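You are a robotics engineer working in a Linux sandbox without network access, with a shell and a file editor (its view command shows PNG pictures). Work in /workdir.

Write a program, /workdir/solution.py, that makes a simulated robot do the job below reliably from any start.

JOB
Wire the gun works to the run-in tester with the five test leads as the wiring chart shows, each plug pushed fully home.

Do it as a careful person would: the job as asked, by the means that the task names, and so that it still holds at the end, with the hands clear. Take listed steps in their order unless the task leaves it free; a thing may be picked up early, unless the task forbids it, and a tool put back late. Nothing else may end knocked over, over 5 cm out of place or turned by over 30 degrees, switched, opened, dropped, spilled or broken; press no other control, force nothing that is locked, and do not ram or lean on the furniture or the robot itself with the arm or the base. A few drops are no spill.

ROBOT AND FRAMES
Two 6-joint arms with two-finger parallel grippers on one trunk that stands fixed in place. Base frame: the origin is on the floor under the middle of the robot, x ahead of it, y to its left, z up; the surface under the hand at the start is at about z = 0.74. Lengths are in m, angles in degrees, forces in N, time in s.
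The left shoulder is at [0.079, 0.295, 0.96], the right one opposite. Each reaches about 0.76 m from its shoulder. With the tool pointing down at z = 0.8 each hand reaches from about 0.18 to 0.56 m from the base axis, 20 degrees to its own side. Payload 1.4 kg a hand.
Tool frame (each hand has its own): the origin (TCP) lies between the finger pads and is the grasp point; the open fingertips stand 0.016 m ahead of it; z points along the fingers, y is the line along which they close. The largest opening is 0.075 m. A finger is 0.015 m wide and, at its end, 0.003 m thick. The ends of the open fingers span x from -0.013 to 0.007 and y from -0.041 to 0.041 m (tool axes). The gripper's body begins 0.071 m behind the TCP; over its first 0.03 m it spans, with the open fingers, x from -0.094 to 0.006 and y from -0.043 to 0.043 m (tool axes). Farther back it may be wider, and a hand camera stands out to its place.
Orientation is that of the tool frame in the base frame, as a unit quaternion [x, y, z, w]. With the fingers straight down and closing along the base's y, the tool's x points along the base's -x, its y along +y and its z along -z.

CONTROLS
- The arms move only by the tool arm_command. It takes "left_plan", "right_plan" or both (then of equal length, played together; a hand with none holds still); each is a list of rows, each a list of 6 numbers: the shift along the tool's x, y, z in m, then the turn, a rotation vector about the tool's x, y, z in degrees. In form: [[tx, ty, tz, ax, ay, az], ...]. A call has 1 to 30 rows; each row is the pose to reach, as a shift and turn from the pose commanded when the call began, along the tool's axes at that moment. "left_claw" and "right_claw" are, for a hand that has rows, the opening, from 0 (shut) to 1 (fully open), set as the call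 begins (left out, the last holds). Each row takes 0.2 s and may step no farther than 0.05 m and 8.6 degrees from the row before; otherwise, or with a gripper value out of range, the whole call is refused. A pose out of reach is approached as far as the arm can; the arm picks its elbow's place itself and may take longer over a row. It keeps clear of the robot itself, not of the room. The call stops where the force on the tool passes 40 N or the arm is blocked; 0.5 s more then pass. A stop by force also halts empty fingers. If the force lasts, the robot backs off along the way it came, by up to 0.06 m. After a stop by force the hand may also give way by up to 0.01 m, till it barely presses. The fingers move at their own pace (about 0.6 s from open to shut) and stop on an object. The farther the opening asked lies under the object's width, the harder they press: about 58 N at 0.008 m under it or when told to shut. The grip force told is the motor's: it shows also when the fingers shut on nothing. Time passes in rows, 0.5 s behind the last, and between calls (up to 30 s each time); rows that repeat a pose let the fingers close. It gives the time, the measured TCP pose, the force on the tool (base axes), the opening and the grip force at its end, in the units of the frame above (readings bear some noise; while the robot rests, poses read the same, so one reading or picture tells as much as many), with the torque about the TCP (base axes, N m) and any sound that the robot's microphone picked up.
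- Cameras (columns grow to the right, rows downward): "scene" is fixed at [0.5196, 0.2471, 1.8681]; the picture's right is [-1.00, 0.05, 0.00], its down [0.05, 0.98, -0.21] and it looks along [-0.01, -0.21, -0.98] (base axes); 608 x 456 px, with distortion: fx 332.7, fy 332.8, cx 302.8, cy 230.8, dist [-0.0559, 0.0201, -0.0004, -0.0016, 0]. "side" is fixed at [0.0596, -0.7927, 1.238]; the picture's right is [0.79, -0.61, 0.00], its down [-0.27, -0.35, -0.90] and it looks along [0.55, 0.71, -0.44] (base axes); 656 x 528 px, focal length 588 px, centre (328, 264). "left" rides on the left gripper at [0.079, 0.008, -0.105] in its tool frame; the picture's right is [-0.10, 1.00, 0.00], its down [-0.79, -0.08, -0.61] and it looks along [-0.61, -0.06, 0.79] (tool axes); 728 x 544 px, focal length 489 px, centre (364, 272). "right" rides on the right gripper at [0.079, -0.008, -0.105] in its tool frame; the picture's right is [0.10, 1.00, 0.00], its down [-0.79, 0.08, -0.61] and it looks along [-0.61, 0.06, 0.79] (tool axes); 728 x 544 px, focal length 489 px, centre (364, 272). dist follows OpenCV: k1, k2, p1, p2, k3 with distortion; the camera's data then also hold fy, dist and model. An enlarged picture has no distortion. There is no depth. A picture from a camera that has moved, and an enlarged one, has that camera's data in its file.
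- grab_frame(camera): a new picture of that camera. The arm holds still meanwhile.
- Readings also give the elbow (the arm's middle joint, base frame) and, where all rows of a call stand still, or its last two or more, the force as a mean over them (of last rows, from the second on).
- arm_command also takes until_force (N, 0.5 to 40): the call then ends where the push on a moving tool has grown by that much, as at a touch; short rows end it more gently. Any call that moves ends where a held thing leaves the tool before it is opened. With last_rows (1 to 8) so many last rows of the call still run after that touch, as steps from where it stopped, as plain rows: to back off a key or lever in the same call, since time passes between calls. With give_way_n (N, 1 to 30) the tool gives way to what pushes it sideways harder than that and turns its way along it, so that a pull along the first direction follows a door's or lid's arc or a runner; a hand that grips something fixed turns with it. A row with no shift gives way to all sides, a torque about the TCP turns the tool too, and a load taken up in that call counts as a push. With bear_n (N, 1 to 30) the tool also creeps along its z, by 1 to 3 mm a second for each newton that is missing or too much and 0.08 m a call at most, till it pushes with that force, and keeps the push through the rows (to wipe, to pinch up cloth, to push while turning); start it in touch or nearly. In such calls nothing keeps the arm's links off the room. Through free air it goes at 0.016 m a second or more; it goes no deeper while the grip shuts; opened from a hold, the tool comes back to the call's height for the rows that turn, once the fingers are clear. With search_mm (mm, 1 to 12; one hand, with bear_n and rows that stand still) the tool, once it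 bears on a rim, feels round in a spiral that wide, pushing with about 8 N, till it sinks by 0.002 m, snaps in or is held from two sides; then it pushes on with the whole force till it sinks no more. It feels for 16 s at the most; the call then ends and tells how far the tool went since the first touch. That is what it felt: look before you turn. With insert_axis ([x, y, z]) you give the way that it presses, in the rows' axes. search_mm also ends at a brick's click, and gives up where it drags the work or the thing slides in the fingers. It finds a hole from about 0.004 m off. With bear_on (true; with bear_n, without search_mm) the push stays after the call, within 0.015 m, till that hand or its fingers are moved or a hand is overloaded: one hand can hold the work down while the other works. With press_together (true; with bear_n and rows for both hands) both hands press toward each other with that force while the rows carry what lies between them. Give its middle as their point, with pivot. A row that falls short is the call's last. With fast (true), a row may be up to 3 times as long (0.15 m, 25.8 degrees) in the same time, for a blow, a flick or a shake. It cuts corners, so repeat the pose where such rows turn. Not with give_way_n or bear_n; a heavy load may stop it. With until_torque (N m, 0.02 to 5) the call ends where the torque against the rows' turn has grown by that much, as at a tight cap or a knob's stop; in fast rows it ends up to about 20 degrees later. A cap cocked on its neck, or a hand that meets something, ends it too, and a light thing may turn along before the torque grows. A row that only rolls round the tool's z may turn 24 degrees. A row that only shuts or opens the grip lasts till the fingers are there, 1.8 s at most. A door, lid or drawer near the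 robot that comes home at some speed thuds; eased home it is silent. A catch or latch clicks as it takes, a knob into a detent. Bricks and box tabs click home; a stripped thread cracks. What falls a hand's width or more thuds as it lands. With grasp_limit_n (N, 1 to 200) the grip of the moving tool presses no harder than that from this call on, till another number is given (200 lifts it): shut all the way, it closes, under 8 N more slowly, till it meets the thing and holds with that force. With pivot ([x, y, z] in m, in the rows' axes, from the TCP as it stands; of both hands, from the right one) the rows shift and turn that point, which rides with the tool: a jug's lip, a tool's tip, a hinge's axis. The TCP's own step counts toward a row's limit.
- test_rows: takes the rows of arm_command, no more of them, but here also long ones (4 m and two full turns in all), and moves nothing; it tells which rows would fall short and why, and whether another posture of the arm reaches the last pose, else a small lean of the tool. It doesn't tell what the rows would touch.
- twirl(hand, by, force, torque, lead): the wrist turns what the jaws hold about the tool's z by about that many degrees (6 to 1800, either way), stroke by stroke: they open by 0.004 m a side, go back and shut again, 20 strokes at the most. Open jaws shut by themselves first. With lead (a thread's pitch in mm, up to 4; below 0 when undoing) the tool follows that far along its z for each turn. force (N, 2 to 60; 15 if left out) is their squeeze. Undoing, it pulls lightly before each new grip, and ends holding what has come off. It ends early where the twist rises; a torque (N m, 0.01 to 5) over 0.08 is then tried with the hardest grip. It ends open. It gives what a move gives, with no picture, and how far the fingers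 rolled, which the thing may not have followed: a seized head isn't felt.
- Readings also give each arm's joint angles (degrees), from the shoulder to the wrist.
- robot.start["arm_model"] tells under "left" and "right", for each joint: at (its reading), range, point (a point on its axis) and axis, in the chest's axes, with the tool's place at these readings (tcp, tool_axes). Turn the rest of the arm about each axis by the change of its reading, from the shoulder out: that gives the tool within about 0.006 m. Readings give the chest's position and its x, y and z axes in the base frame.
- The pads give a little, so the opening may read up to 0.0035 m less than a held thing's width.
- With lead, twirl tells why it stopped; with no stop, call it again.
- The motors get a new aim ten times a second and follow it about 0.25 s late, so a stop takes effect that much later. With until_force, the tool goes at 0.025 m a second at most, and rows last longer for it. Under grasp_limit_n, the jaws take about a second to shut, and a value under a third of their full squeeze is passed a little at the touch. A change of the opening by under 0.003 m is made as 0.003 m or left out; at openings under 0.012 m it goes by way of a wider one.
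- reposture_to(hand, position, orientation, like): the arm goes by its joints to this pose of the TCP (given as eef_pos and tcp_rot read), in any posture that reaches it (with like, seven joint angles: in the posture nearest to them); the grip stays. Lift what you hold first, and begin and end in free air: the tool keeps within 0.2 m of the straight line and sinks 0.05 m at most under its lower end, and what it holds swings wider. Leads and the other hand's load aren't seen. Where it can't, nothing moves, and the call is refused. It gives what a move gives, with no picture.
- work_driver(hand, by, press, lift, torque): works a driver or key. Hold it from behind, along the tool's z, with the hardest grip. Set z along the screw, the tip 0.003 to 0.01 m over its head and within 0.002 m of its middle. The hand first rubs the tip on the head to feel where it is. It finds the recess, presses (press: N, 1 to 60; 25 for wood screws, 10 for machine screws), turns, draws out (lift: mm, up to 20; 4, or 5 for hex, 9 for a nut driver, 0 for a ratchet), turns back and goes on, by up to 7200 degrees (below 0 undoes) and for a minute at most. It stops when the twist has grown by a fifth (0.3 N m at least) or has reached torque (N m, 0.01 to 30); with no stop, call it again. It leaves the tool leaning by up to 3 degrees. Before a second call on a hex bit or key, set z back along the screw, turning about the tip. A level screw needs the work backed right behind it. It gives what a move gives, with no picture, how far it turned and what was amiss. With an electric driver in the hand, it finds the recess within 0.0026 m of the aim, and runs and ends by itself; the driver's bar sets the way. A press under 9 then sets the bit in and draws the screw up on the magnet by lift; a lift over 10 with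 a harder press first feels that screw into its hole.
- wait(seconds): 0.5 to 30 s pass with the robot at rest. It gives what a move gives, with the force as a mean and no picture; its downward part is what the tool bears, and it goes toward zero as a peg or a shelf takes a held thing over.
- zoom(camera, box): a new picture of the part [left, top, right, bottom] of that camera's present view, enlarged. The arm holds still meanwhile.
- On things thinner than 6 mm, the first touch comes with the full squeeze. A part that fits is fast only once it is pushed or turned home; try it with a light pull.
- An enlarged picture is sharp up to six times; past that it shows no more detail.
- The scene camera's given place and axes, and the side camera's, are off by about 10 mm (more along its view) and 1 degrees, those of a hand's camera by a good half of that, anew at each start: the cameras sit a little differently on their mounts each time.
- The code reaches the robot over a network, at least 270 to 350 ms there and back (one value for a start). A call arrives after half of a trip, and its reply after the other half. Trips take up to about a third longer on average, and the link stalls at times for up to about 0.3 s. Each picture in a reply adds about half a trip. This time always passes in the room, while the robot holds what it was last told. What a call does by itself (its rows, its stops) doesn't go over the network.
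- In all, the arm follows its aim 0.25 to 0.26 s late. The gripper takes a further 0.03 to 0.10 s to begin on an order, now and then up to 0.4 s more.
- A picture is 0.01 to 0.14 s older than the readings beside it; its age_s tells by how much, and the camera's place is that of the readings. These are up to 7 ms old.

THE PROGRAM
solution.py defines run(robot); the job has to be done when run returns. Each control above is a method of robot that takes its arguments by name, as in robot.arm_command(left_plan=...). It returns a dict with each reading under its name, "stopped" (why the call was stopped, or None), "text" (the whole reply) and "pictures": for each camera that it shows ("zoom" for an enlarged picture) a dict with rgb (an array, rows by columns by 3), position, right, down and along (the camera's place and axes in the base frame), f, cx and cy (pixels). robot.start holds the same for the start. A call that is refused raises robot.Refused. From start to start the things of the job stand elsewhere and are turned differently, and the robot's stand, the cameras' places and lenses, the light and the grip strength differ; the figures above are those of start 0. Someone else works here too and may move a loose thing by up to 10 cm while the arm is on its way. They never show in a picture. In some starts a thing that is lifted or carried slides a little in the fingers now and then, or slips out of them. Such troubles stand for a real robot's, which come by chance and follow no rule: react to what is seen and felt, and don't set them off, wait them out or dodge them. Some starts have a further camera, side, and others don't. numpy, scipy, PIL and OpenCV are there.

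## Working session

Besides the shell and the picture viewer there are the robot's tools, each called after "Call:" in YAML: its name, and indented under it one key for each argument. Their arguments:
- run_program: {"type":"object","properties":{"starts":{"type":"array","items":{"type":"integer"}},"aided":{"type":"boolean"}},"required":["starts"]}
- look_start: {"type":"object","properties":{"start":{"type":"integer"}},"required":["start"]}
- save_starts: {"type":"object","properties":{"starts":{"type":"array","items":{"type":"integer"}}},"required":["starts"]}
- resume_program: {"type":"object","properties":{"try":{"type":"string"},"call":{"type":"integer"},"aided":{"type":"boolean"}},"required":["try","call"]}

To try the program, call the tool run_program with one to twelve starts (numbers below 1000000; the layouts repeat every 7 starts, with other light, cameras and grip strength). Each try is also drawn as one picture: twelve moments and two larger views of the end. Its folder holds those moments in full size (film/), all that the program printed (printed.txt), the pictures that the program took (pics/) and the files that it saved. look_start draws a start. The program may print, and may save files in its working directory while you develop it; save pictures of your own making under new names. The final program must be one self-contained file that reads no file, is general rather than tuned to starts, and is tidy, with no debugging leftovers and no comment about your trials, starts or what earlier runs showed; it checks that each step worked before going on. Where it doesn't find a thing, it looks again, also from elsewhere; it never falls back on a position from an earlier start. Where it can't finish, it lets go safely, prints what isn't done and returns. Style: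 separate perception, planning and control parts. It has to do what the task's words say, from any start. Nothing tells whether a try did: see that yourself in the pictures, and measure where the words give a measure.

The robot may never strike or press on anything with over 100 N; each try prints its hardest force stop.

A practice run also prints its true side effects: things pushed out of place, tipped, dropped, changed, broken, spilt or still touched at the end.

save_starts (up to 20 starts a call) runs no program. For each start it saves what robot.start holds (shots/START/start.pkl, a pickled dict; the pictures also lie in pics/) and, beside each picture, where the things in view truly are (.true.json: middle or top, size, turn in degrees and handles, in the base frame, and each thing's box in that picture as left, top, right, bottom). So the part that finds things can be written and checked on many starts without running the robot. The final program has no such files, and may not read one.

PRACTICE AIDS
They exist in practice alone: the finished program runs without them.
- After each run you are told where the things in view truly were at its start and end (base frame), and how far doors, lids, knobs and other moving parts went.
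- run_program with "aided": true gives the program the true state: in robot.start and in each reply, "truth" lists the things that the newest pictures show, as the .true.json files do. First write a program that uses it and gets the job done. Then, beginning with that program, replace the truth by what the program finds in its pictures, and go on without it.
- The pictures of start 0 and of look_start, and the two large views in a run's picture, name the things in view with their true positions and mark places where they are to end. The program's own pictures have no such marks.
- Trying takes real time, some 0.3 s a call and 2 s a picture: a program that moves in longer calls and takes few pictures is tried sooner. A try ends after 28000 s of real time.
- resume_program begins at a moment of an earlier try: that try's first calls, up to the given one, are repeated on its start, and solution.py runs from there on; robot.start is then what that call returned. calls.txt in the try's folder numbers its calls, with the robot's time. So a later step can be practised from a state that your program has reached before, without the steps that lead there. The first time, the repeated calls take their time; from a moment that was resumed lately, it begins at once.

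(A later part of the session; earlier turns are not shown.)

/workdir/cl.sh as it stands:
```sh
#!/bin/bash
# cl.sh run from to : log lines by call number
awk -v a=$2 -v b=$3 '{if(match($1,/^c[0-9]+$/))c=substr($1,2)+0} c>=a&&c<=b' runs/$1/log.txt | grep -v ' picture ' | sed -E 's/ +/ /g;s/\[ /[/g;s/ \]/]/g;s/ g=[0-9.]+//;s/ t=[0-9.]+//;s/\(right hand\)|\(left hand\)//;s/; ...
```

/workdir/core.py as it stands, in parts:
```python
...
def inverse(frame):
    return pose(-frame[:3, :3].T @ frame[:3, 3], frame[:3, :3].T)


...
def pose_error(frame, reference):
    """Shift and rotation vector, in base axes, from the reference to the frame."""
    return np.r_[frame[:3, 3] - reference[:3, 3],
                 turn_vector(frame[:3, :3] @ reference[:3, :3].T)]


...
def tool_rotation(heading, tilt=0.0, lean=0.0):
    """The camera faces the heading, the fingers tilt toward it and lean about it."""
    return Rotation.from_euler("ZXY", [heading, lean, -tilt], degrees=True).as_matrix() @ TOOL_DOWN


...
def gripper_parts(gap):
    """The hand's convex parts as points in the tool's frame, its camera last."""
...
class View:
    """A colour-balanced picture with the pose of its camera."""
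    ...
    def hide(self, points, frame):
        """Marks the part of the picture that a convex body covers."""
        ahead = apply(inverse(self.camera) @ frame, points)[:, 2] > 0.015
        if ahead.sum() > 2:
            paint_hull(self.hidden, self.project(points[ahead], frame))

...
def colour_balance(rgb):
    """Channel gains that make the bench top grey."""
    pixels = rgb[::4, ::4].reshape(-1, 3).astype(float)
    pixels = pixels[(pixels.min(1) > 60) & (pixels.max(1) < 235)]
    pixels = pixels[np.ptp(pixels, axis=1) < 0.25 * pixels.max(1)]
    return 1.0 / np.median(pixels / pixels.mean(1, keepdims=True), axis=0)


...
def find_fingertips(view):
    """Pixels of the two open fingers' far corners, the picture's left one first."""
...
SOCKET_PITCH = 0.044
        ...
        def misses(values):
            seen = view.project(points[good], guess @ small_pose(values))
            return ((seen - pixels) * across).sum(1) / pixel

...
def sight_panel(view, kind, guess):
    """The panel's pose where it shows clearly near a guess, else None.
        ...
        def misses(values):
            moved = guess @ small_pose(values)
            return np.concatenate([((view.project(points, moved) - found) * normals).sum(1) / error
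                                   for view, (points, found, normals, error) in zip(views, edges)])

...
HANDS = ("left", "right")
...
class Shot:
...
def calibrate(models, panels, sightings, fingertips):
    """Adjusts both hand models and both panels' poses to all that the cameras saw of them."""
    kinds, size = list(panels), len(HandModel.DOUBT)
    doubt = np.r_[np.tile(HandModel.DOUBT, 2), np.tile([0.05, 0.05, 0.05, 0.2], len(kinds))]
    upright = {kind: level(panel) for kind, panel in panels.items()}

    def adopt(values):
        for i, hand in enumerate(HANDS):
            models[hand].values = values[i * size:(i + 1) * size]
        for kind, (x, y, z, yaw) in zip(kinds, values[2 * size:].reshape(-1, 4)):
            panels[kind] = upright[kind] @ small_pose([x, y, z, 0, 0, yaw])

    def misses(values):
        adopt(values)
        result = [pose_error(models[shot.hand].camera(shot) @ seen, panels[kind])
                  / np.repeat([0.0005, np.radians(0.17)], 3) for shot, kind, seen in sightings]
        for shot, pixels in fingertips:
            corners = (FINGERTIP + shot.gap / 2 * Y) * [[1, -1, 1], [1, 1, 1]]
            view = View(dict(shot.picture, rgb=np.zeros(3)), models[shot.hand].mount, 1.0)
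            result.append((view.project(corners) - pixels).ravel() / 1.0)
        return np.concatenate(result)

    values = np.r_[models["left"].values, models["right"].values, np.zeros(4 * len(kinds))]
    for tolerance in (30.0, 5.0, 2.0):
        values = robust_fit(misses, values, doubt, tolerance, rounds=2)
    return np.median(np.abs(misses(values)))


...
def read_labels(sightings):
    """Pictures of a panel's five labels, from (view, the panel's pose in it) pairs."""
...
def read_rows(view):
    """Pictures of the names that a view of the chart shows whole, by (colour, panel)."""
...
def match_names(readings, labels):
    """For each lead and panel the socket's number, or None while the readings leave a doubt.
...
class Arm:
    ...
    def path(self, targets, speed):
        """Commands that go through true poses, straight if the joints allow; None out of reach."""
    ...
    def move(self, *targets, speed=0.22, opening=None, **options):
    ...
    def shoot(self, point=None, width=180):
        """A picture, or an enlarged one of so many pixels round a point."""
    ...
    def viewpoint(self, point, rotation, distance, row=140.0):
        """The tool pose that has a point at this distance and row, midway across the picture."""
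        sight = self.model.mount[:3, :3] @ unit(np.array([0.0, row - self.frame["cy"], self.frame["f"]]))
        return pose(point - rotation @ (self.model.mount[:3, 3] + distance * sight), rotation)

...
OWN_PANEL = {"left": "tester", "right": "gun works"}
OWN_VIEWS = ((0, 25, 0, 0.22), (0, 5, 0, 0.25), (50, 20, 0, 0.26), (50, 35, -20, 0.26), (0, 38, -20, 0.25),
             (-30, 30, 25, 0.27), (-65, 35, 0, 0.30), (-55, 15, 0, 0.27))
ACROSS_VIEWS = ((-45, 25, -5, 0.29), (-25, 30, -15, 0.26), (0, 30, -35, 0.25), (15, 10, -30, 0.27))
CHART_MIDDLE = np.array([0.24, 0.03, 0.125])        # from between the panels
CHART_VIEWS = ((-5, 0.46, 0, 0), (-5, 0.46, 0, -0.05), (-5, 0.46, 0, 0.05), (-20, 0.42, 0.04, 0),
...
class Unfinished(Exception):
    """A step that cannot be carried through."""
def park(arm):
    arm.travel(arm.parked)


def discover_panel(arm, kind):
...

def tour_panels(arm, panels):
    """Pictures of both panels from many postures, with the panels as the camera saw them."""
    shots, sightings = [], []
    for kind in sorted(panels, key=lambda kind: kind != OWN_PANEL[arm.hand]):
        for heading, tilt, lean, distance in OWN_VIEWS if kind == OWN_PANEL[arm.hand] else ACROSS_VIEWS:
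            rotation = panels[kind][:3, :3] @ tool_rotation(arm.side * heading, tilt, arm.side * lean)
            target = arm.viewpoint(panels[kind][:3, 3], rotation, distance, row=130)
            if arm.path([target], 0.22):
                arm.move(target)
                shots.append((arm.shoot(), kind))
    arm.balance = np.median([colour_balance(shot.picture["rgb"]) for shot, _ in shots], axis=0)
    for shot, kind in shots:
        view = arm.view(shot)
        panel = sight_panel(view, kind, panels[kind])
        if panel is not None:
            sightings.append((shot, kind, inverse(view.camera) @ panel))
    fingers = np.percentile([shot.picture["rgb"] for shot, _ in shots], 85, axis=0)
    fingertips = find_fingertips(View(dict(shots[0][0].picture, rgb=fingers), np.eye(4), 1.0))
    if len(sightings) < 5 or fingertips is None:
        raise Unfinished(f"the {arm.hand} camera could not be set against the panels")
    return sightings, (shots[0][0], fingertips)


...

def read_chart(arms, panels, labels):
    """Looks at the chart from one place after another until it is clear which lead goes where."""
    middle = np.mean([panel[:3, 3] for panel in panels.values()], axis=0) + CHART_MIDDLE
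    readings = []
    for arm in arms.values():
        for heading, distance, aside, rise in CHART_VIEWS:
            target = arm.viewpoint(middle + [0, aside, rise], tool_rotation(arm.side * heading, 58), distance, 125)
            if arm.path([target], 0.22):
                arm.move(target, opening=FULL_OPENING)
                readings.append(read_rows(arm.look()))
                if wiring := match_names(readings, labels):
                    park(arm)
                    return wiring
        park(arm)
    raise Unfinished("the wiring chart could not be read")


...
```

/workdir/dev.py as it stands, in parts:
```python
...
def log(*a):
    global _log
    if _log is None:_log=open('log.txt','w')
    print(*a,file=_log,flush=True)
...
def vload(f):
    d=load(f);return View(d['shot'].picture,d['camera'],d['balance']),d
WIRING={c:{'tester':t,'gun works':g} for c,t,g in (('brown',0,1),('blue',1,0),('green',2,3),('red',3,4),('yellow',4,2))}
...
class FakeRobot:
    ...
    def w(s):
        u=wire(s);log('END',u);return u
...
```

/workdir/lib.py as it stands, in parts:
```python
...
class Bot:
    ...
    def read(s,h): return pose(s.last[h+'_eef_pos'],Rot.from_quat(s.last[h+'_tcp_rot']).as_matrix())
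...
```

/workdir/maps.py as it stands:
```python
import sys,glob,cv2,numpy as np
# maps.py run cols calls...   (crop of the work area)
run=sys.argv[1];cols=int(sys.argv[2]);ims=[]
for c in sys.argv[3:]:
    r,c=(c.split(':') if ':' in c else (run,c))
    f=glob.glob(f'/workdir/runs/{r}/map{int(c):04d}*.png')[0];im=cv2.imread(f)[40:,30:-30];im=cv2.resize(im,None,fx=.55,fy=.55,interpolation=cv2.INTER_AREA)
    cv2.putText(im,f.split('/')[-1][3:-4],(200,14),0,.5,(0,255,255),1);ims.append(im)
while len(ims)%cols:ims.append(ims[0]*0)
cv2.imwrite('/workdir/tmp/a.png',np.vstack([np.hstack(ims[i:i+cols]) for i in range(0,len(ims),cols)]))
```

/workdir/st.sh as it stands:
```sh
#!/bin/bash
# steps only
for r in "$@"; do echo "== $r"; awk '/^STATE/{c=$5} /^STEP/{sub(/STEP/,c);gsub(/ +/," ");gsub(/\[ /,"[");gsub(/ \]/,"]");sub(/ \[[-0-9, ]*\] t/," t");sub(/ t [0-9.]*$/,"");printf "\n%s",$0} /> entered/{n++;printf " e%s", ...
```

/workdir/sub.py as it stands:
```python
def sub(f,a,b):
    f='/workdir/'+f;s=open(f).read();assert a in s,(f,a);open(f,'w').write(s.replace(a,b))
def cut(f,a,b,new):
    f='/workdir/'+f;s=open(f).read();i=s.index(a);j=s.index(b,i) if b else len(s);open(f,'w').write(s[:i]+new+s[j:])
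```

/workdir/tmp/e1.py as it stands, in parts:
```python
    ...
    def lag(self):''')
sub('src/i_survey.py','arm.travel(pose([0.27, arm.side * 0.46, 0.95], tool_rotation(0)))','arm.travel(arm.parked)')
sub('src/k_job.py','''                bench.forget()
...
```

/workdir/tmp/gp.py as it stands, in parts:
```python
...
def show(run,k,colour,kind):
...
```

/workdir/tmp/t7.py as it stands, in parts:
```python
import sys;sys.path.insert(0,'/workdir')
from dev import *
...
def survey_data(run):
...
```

```bash
cd /workdir; export OMP_NUM_THREADS=1; cat > tmp/e7.py <<'E'
import sys;sys.path.insert(0,'/workdir')
from sub import *
cut('src/i_survey.py','def tour_panels(','def read_chart(','''def tour_panels(arm, panels, farther):
    """Pictures of both panels from many postures, each with the panel that it is meant to show."""
    shots = []
    for kind in sorted(panels, key=lambda kind: kind != OWN_PANEL[arm.hand]):
        for heading, tilt, lean, distance in OWN_VIEWS if kind == OWN_PANEL[arm.hand] else ACROSS_VIEWS:
            rotation = panels[kind][:3, :3] @ tool_rotation(arm.side * heading, tilt, arm.side * lean)
            target = arm.viewpoint(panels[kind][:3, 3], rotation, distance + farther, row=130)
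            if arm.path([target], 0.22):
                arm.move(target)
                shots.append((arm.shoot(), kind))
    park(arm)
    return shots


def study_panels(arm, panels):
    """The panels as the arm's camera saw them in its pictures, and where these show the fingertips."""
    shots, sightings = [], []
    for farther in (0.0, 0.04, 0.02):
        latest = tour_panels(arm, panels, farther)
        shots += [shot for shot, _ in latest]
        arm.balance = np.median([colour_balance(shot.picture["rgb"]) for shot in shots], axis=0)
        for shot, kind in latest:
            view = arm.view(shot)
            panel = sight_panel(view, kind, panels[kind])
            if panel is not None:
                sightings.append((shot, kind, inverse(view.camera) @ panel))
        fingers = np.percentile([shot.picture["rgb"] for shot in shots], 85, axis=0)
        fingertips = find_fingertips(View(dict(shots[0].picture, rgb=fingers), np.eye(4), 1.0))
        if len(sightings) >= LEAST_SIGHTINGS and fingertips is not None:
            return sightings, (shots[0], fingertips)
    raise Unfinished(f"the {arm.hand} camera could not be set against the panels")


def survey(arms):
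    """Finds both panels and their labels, and learns from them how each arm's readings are off."""
    panels, sightings, fingertips, labels = {}, [], [], {}
    park(arms["left"])
    for hand in ("right", "left"):
        panels[OWN_PANEL[hand]] = discover_panel(arms[hand], OWN_PANEL[hand])
        if hand == "right":
            park(arms[hand])
    for hand in HANDS:
        seen, tips = study_panels(arms[hand], panels)
        sightings += seen
        fingertips.append(tips)
    calibrate({hand: arm.model for hand, arm in arms.items()}, panels, sightings, fingertips)
    for kind, panel in panels.items():
        views = [(arms[shot.hand].view(shot), seen) for shot, shown, seen in sightings if shown == kind]
        labels[kind] = read_labels([(view, view.camera @ seen) for view, seen in views
                                    if np.linalg.norm(pose_error(view.camera @ seen, panel)[:3]) < SOCKET_PITCH / 3])
    return panels, labels


''')
sub('src/i_survey.py','CHART_MIDDLE =','LEAST_SIGHTINGS = 7\nCHART_MIDDLE =')
sub('src/d_calib.py','''    return np.median(np.abs(misses(values)))
''','''    adopt(values)
''')
E
python3 tmp/e7.py; ./build.sh; cat > tmp/t10.py <<'E'
import sys;sys.path.insert(0,'/workdir/tmp')
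from t7 import *
import core
TRUE={'tester':.125,'gun works':-.155}
for run in sys.argv[1:]:
    panels,V=survey_data(run);S={k:[] for k in panels};out=[]
    for hand,kind,v in V:
        P=sight_panel(v,kind,panels[kind])
        if P is not None:
            if abs(P[1,3]-TRUE[kind])>.028: out.append(('X',P[:3,3].round(3)))
            S[kind].append((v,P))
    labels={k:read_labels(S[k]) for k in S};R=[];notes=[];core.note=lambda *w:notes.append(w)
    L=open(f'runs/{run}/log.txt').read().split('WIRING')[0];n=len(re.findall('picture',L))
    for k in range(26,n):
        v,d=vload(f'runs/{run}/p{k:03d}.pkl')
        for part in gripper_parts(d['shot'].gap)[:-1]: v.hide(part,d['tool'])
        v.hidden=cv2.dilate(v.hidden,np.ones((3,3)));R.append(read_rows(v));W=match_names(R,labels)
        if W: break
    print(run[4:],W==WIRING,f'{k-25}/{n-26}',*[np.sort(w[2])[:2] for w in notes[-2:]],*out,flush=True)
E
R=$(for d in runs/03[289]_start*; do [ -f $d/p026.pkl ] && grep -q "picture 0$" $d/log.txt && echo ${d#runs/}; done); echo $R | xargs -n 9 -P 2 python3 tmp/t10.py | sort | paste - -
```

```text
start100 True 1/1 [0.   0.97] [0.   0.93]	start101 True 1/1 [0.   0.96] [0.   0.91]
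start102 True 1/1 [0.81 0.92] [0.9  0.96]	start103 True 3/3 [0.97 0.97] [0.1  0.95]
start104 True 1/1 [0.   0.96] [0.   0.92]	start105 True 2/2 [0.   0.96] [0.   0.86]
start106 True 1/1 [0.96 0.96] [0.   0.89]	start107 True 1/1 [0.   0.95] [0.  0.9]
start108 True 1/1 [0.   0.96] [0.   0.91]	start109 True 1/1 [0.98 0.98] [0.   0.84]
start110 True 3/3 [0.95 0.95] [-0.05  0.94]	start112 True 3/3 [0.92 0.95] [0.   0.87]
start113 True 1/1 [0.98 0.98] [0.   0.93]	start114 True 1/1 [0.   0.91] [0.   0.96]
start115 True 1/1 [0.   0.94] [0.   0.96]	start116 True 1/1 [0.   0.96] [0.   0.94]
start117 True 3/3 [0.97 0.97] [0.1  0.97]	start118 True 3/3 [0.95 0.96] [0.51 0.97]
start119 True 2/2 [0.   0.95] [0.   0.92]	start120 True 1/1 [0.94 0.95] [0.   0.93]
start121 True 3/3 [0.96 0.98] [0.94 0.98]	start122 True 1/1 [0.   0.94] [0.   0.93]
start123 True 1/1 [0.   0.97] [0.   0.71]	start124 True 2/2 [0.97 0.97] [0.47 0.98]
start126 True 2/2 [0.   0.97] [0.   0.96]	start127 True 1/1 [0.96 0.96] [0.   0.93]
start128 True 1/1 [0.   0.94] [0.  0.9]	start129 True 3/3 [0.89 0.92] [0.94 0.97]
start130 True 1/1 [0.   0.88] [0.   0.82]	start131 True 1/1 [0.91 0.96] [-0.03  0.94] ('X', array([0.471, 0.096, 0.796]))
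start132 True 1/1 [0.   0.97] [0.   0.93]	start133 True 2/2 [0.   0.94] [0.   0.93]
start134 True 3/12 [0.86 0.94] [0.84 0.92]	start135 True 3/3 [0.92 0.94] [0.27 0.82]
start136 True 1/1 [0.   0.96] [0.   0.83]	
```

```bash
cd /workdir; ./st.sh 039_start133 039_start132 039_start130 039_start129 | cut -c1-200 | sed -E 's/( g-?[0-9.]+){4,}//' | awk '/^==/{n=0} {print}' | grep -v "^$"
```

```text
== 039_start133
82 drag blue L [.36 .27] -166 r3 -> [.39 .06]
98 IN blue L [.39 .07] -96 tester P8 e11.9 P15! g1.2
134 drag blue L [.29 .32] -159 r3 -> [.39 0.1]
149 IN blue L [.39 .09] -96 gun P8! P15! g1.
199 drag brown R [.36 -.29] 180 r12 -> [.37 -.08]
214 IN brown R [.37 -.09] 102 gun P8 e14.7 P15! g1.1
250 drag brown R [.33 -.34] 156 r3 -> [.35 -.08]
265 IN brown R [.35 -.08] 102 tester P8 e11.6 P15! g0.4
312 drag green L [.44 .32] -178 r3 -> [.35 .06]
337 drag green L [.35 .05] -102 f3 -> [.41 0.]
352 IN green L [.40 -.00] -52 tester P8 e10.8 P15! g1.3 <LATER the green lead hangs over the bench's edge.> P0 P0 P0!
444 drag red R [.37 -.38] 174 r3 -> [.39 -.16]
469 drag red R [.37 -.16] 123 f3 -> [.27 -.06]
484 IN red R [.27 -.06] 102 gun P8! P15! g0.8
526 IN red R [.32 -.50] -131 tester P8 e12.4 P15! g0.6
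582 drag yellow L [.45 .41] -176 r3 -> [.33 .06]
598 IN yellow L [.33 .05] -110 tester P8 e10.7 P15! g1.3
639 IN yellow L [.45 .49] 72 gun P8 e10.7 P15!
720 pull green L [.48 .32] 59 f3 -> [.28 .56] <LATER no plug of the green lead can be taken.> <LATER no plug of the green lead can be taken.> g0.1 g0.1 g0.3 g
END [('green', 'gun'), ('green', 'tester')] <Not done: the green lead is not plugged fully home in the gun.> <Not done: the green lead is not plugged fully home in the tester.>
== 039_start132
80 drag blue L [.39 .17] 180 r22 -> [.39 -.04]
106 drag blue L [.27 .11] 172 r3 -> [.33 -.06]
121 IN blue L [.33 -.05] -122 tester P8 e10.7 P15! g0.9
157 drag blue L [.40 -.04] -106 f12 -> [.35 -.12]
180 drag blue L [.34 -.11] -122 r3 -> [.29 -0.1]
195 IN blue L [.29 -.10] -133 gun P8 e12.4 P15! g0.5
242 drag red R [.35 -.34] -173 r3 -> [.27 -.54]
278 drag red R [.34 -.25] 147 r3 -> [.33 -.12]
294 IN red R [.33 -.12] 100 gun P8! P15! g0.9
328 drag red R [.28 -.51] -149 r3 -> [.37 -.14]
343 IN red R [.36 -.14] 99 tester P8 e11. P15! g0.4
390 pull brown R [.54 -.31] 124 r3 -> [0.5 -0.5]
429 pull brown R [.40 -.29] 128 r3 -> [0.4 -.44]
463 drag brown R [.31 -.46] -159 r3 -> [.35 -.14]
479 IN brown R [.35 -.14] 100 gun P8 e11.4 P15! g0.7
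515 IN brown R [.36 -.42] -77 tester P8 e12.1 P15! g0.7
562 drag green L [.39 .36] -148 r3 -> [.33 .16]
578 IN green L [.33 .15] -97 tester P8 e11.2 P15! g1.5 <LATER the green lead hangs over the bench's edge.> P0 P0 P0 P0 P0 P0!
669 drag yellow L [.38 .48] -170 r3 -> [.31 .14]
686 IN yellow L [.31 .13] -101 tester P8 e10.6 P15! g1.3
722 IN yellow L [.26 .51] 98 gun P8 e10.3 P15!
795 pull green L [.32 .14] 55 r3 -> [.32 .24]
830 drag green L [.27 .18] -124 r3 -> [.33 0.1]
848 IN green L [.32 .09] -103 tester P8 e10.6 P15! g1.3
888 IN green L [.50 .44] 54 gun P8 e10. P15!
END []
== 039_start130
80 drag blue L [.36 .27] 152 r3 -> [.41 .04]
106 drag blue L [.29 .33] 143 r3 -> [.35 .08]
121 IN blue L [.34 .08] -118 tester P8! P15! g0.9
155 IN blue L [.41 .04] -81 gun P8 e13.2 P15! g0.9
202 drag brown R [.39 -.29] -168 r22 -> [.35 -.08]
227 drag brown L [.35 -.08] 120 r22 -> [.29 0.]
245 IN brown R [.28 -.00] 121 gun P8 e10.8 P15! g1.3
294 drag brown R [.22 -.38] -127 f3 -> [.31 -.06] < R stopped.>
309 drag brown R [.22 -.38] -127 r3 -> [.29 -.02]
324 IN brown R [.28 -.01] 113 tester P8 e9.5 P15! g0.5
371 drag green L [.39 .39] 157 r3 -> [.39 .54]
386 IN green L [.39 .53] 115 tester P8 e12.2 P15! g1.
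423 IN green L [.35 .44] 86 gun P8 e10. P15! g-0.5
478 drag red R [.41 -.45] -169 r3 -> [.35 -.14]
493 IN red R [.34 -.13] 101 gun P8 e12.1 P15! g0.9
529 drag red R [.41 -.52] -130 r3 -> [.33 -0.1]
545 IN red R [.33 -.09] 84 tester P8 e11.7 P15! g0.6
592 drag yellow L [.47 .52] 143 r3 -> [.51 0.3]
617 drag yellow L [.49 .56] 141 f3 -> [.43 .28]
642 drag yellow L [.40 .28] 166 r22 -> [.49 .48]
657 IN yellow L [.48 .48] 100 tester P8 e10.6 P15! g0.5
709 pull yellow L [.35 .25] 179 r12 -> [.26 .32]
733 IN yellow L [.34 .27] 20 gun P8 e23.9 P15 P18 P21 P25 g-5.9 P15! P15 P18 P21 P25 g0.3 g0.1 g-0.8 g0. g0.3 g0.2 g0.1
END []
== 039_start129
84 drag brown R [.39 -.30] -177 r22 -> [.39 -.06]
99 IN brown R [.39 -.06] 97 gun P8 e12. P15! g0.6
140 drag brown R [.22 -.40] -157 r3 -> [.33 -.08]
155 IN brown R [.33 -.07] 101 tester P8 e11. P15! g0.9
205 drag blue L [.39 .32] 164 r12 -> [.39 .02]
220 IN blue L [.39 .02] -92 tester P8 e11. P15! g1.3
256 drag blue L [.40 .37] 173 r3 -> [.37 -.02]
271 IN blue L [.38 -.02] -64 gun P8 e10.3 P15! g1.3
326 drag green L [.50 .36] -179 r3 -> [.37 .06]
352 drag green L [.37 .06] -103 r3 -> [.39 -.02]
368 IN green L [.39 -.01] -83 tester P8! P15! g1.2
403 drag green L [.47 .46] 147 r3 -> [.35 .06]
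420 IN green L [.36 .05] -77 gun P8 e10.2 P15! g0.8
467 drag red R [.48 -.46] -154 r3 -> [.31 -0.2]
484 IN red R [.30 -.19] 105 gun P8 e13.1 P15! g0.9
524 IN red R [.51 -.55] -94 tester P8 e10.9 P15! g-0.1
571 drag yellow L [.44 .49] 163 r12 -> [.55 0.3]
596 drag yellow L [.45 .53] 161 r3 -> [.47 0.3]
611 IN yellow L [.54 .28] -87 tester P8! P15! g1.1
645 drag yellow L [.40 .07] -1 f22 -> [.33 -.12] < yellow lead would not follow.>
671 drag yellow L [.37 .02] -55 f3 -> [.39 -.04] < yellow plug is not properly between the fingers.>
691 drag yellow L [.36 .06] 131 r22 -> [.49 0.4] < yellow lead would not follow.>
732 pull yellow L [.33 .11] -145 r3 -> [.28 -.12]
767 pull yellow L [.22 .13] -167 r-8 -> [.36 -0.1] < yellow lead gone.>
793 pull yellow L [.22 .11] 108 r3 -> [.38 -.12] < yellow lead gone.>
819 pull yellow R [.24 .13] 180 r3 -> [.38 -0.1]
843 drag yellow L [.28 .13] 154 r3 -> [.29 -.16]
878 IN yellow L [.30 -.14] -130 gun < yellow plug gone.> <LATER the yellow lead would not go into the gun.> P0 P0 P0 P0 P0 P0 < yellow plug would not come out of the tester.> 
980 IN yellow L [.30 -.14] -127 gun < yellow plug gone.>
1006 IN yellow L [.30 -.14] -127 gun < yellow plug gone.>
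1032 drag yellow R [.30 -.14] -127 r3 -> [.41 -.34]
1047 IN yellow R [.40 -.28] -27 gun P8 e11.6 P15! P15 P18 P21 P25 g-0.5 g-0.2 g-0.1
END []
```

```bash
cd /workdir; export OMP_NUM_THREADS=1; python3 maps.py 039_start133 2 312 352 444 720 039_start129:611 039_start129:645 039_start129:691 039_start129:732 039_start129:878 039_start132:795; W=170 ./cl.sh 039_start133 720 738 | tail -14
```

```text
 c722 l n=13 [.480 .308 .808] [58.9 2.6 -0.3] e=[1.5 -0.3 0.4 -0.5 -0.1 -0.2] F=[-1.3 0.1 1.3] gap=0.05 
 c724 l n=3 [.479 0.309 .772] [58.8 2.6 -0.] e=[1.3 -1.1 -0.3 -0.4 0.1 -0.3] F=[0.2 -0.2 1.1] gap=.021 
 c725 l n=3 [.478 .310 .759] [58.9 3.1 -0.1] e=[1. 0.1 -0.1 -0.3 0. -0.4] F=[-0.2 0.9 1.1] gap=.021 
 c726 l n=3 [.478 .308 .752] [58.9 3.1 -0.1] e=[0.6 -0.5 1.6 -0.3 -0.1 -0.5] F=[-0.6 1.2 3.1] gap=.022 
 c727 l n=2 [.476 .308 .752] [59.1 2.7 0.6] e=[-1.1 0.1 1.5 -0.3 0.7 -0.2] F=[1.5 0.5 1.9] gap=.001 
 c728 l n=3 [.474 .308 .769] [59.1 2.4 1.] e=[-2.4 -0.6 -8.1 -0.1 0.5 -0.1] F=[-1.5 -0.2 -1.2] gap=.001 
 c729 l n=20 [.284 .543 .781] [100.1 3.2 -0.1] e=[1.7 -0. 3.9 0.2 -0.1 0.1] F=[-0.5 -1.1 0.] gap=.001 {'until_force': 14.0}
 c730 l n=3 [0.286 .544 .773] [100. 3.2 -0.1] e=[1.7 0.8 5. 0.2 -0.1 -0.1] F=[-0.8 -0.3 -0.1] gap=.001 
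 c731 l n=3 [.286 .544 .755] [100. 3.4 -0.3] e=[3.4 1.9 6.5 0.6 -0.3 -0.2] F=[-1.3 -0.3 2.3] gap=.001 
 c732 l n=3 [.286 .545 .755] [100. 3.2 -0.1] e=[4.8 3.8 8.2 0.8 -0.4 -0.2] F=[0.2 0.5 3.5] gap=.001 
 c733 l n=2 [.289 0.547 .755] [100.3 3.2 -0.7] e=[8. 5.4 8.5 0.9 -1. 0.1] F=[-0.3 0.2 2.7] gap=.027 
 c734 l n=4 [.291 .547 0.81] [100.4 2.9 -0.4] e=[2.5 0.4 -0.4 -0.3 0.2 0.] F=[1. 1.4 -1.2] gap=.027 
 c735 l n=20 [0.264 .422 .941] [0.6 -9.6 -0.4] e=[4.6 2.2 1.5 -0.4 -0.5 0.4] F=[2.4 1.8 1.3] gap=.075 || heard: thud, thud
 c737 l n=5 [.371 .480 .975] [0.1 0.2 0.3] e=[1.6 0.6 5.3 0.3 -0.3 0.2] F=[-1.6 -2.1 -1.] gap=0.0 
```

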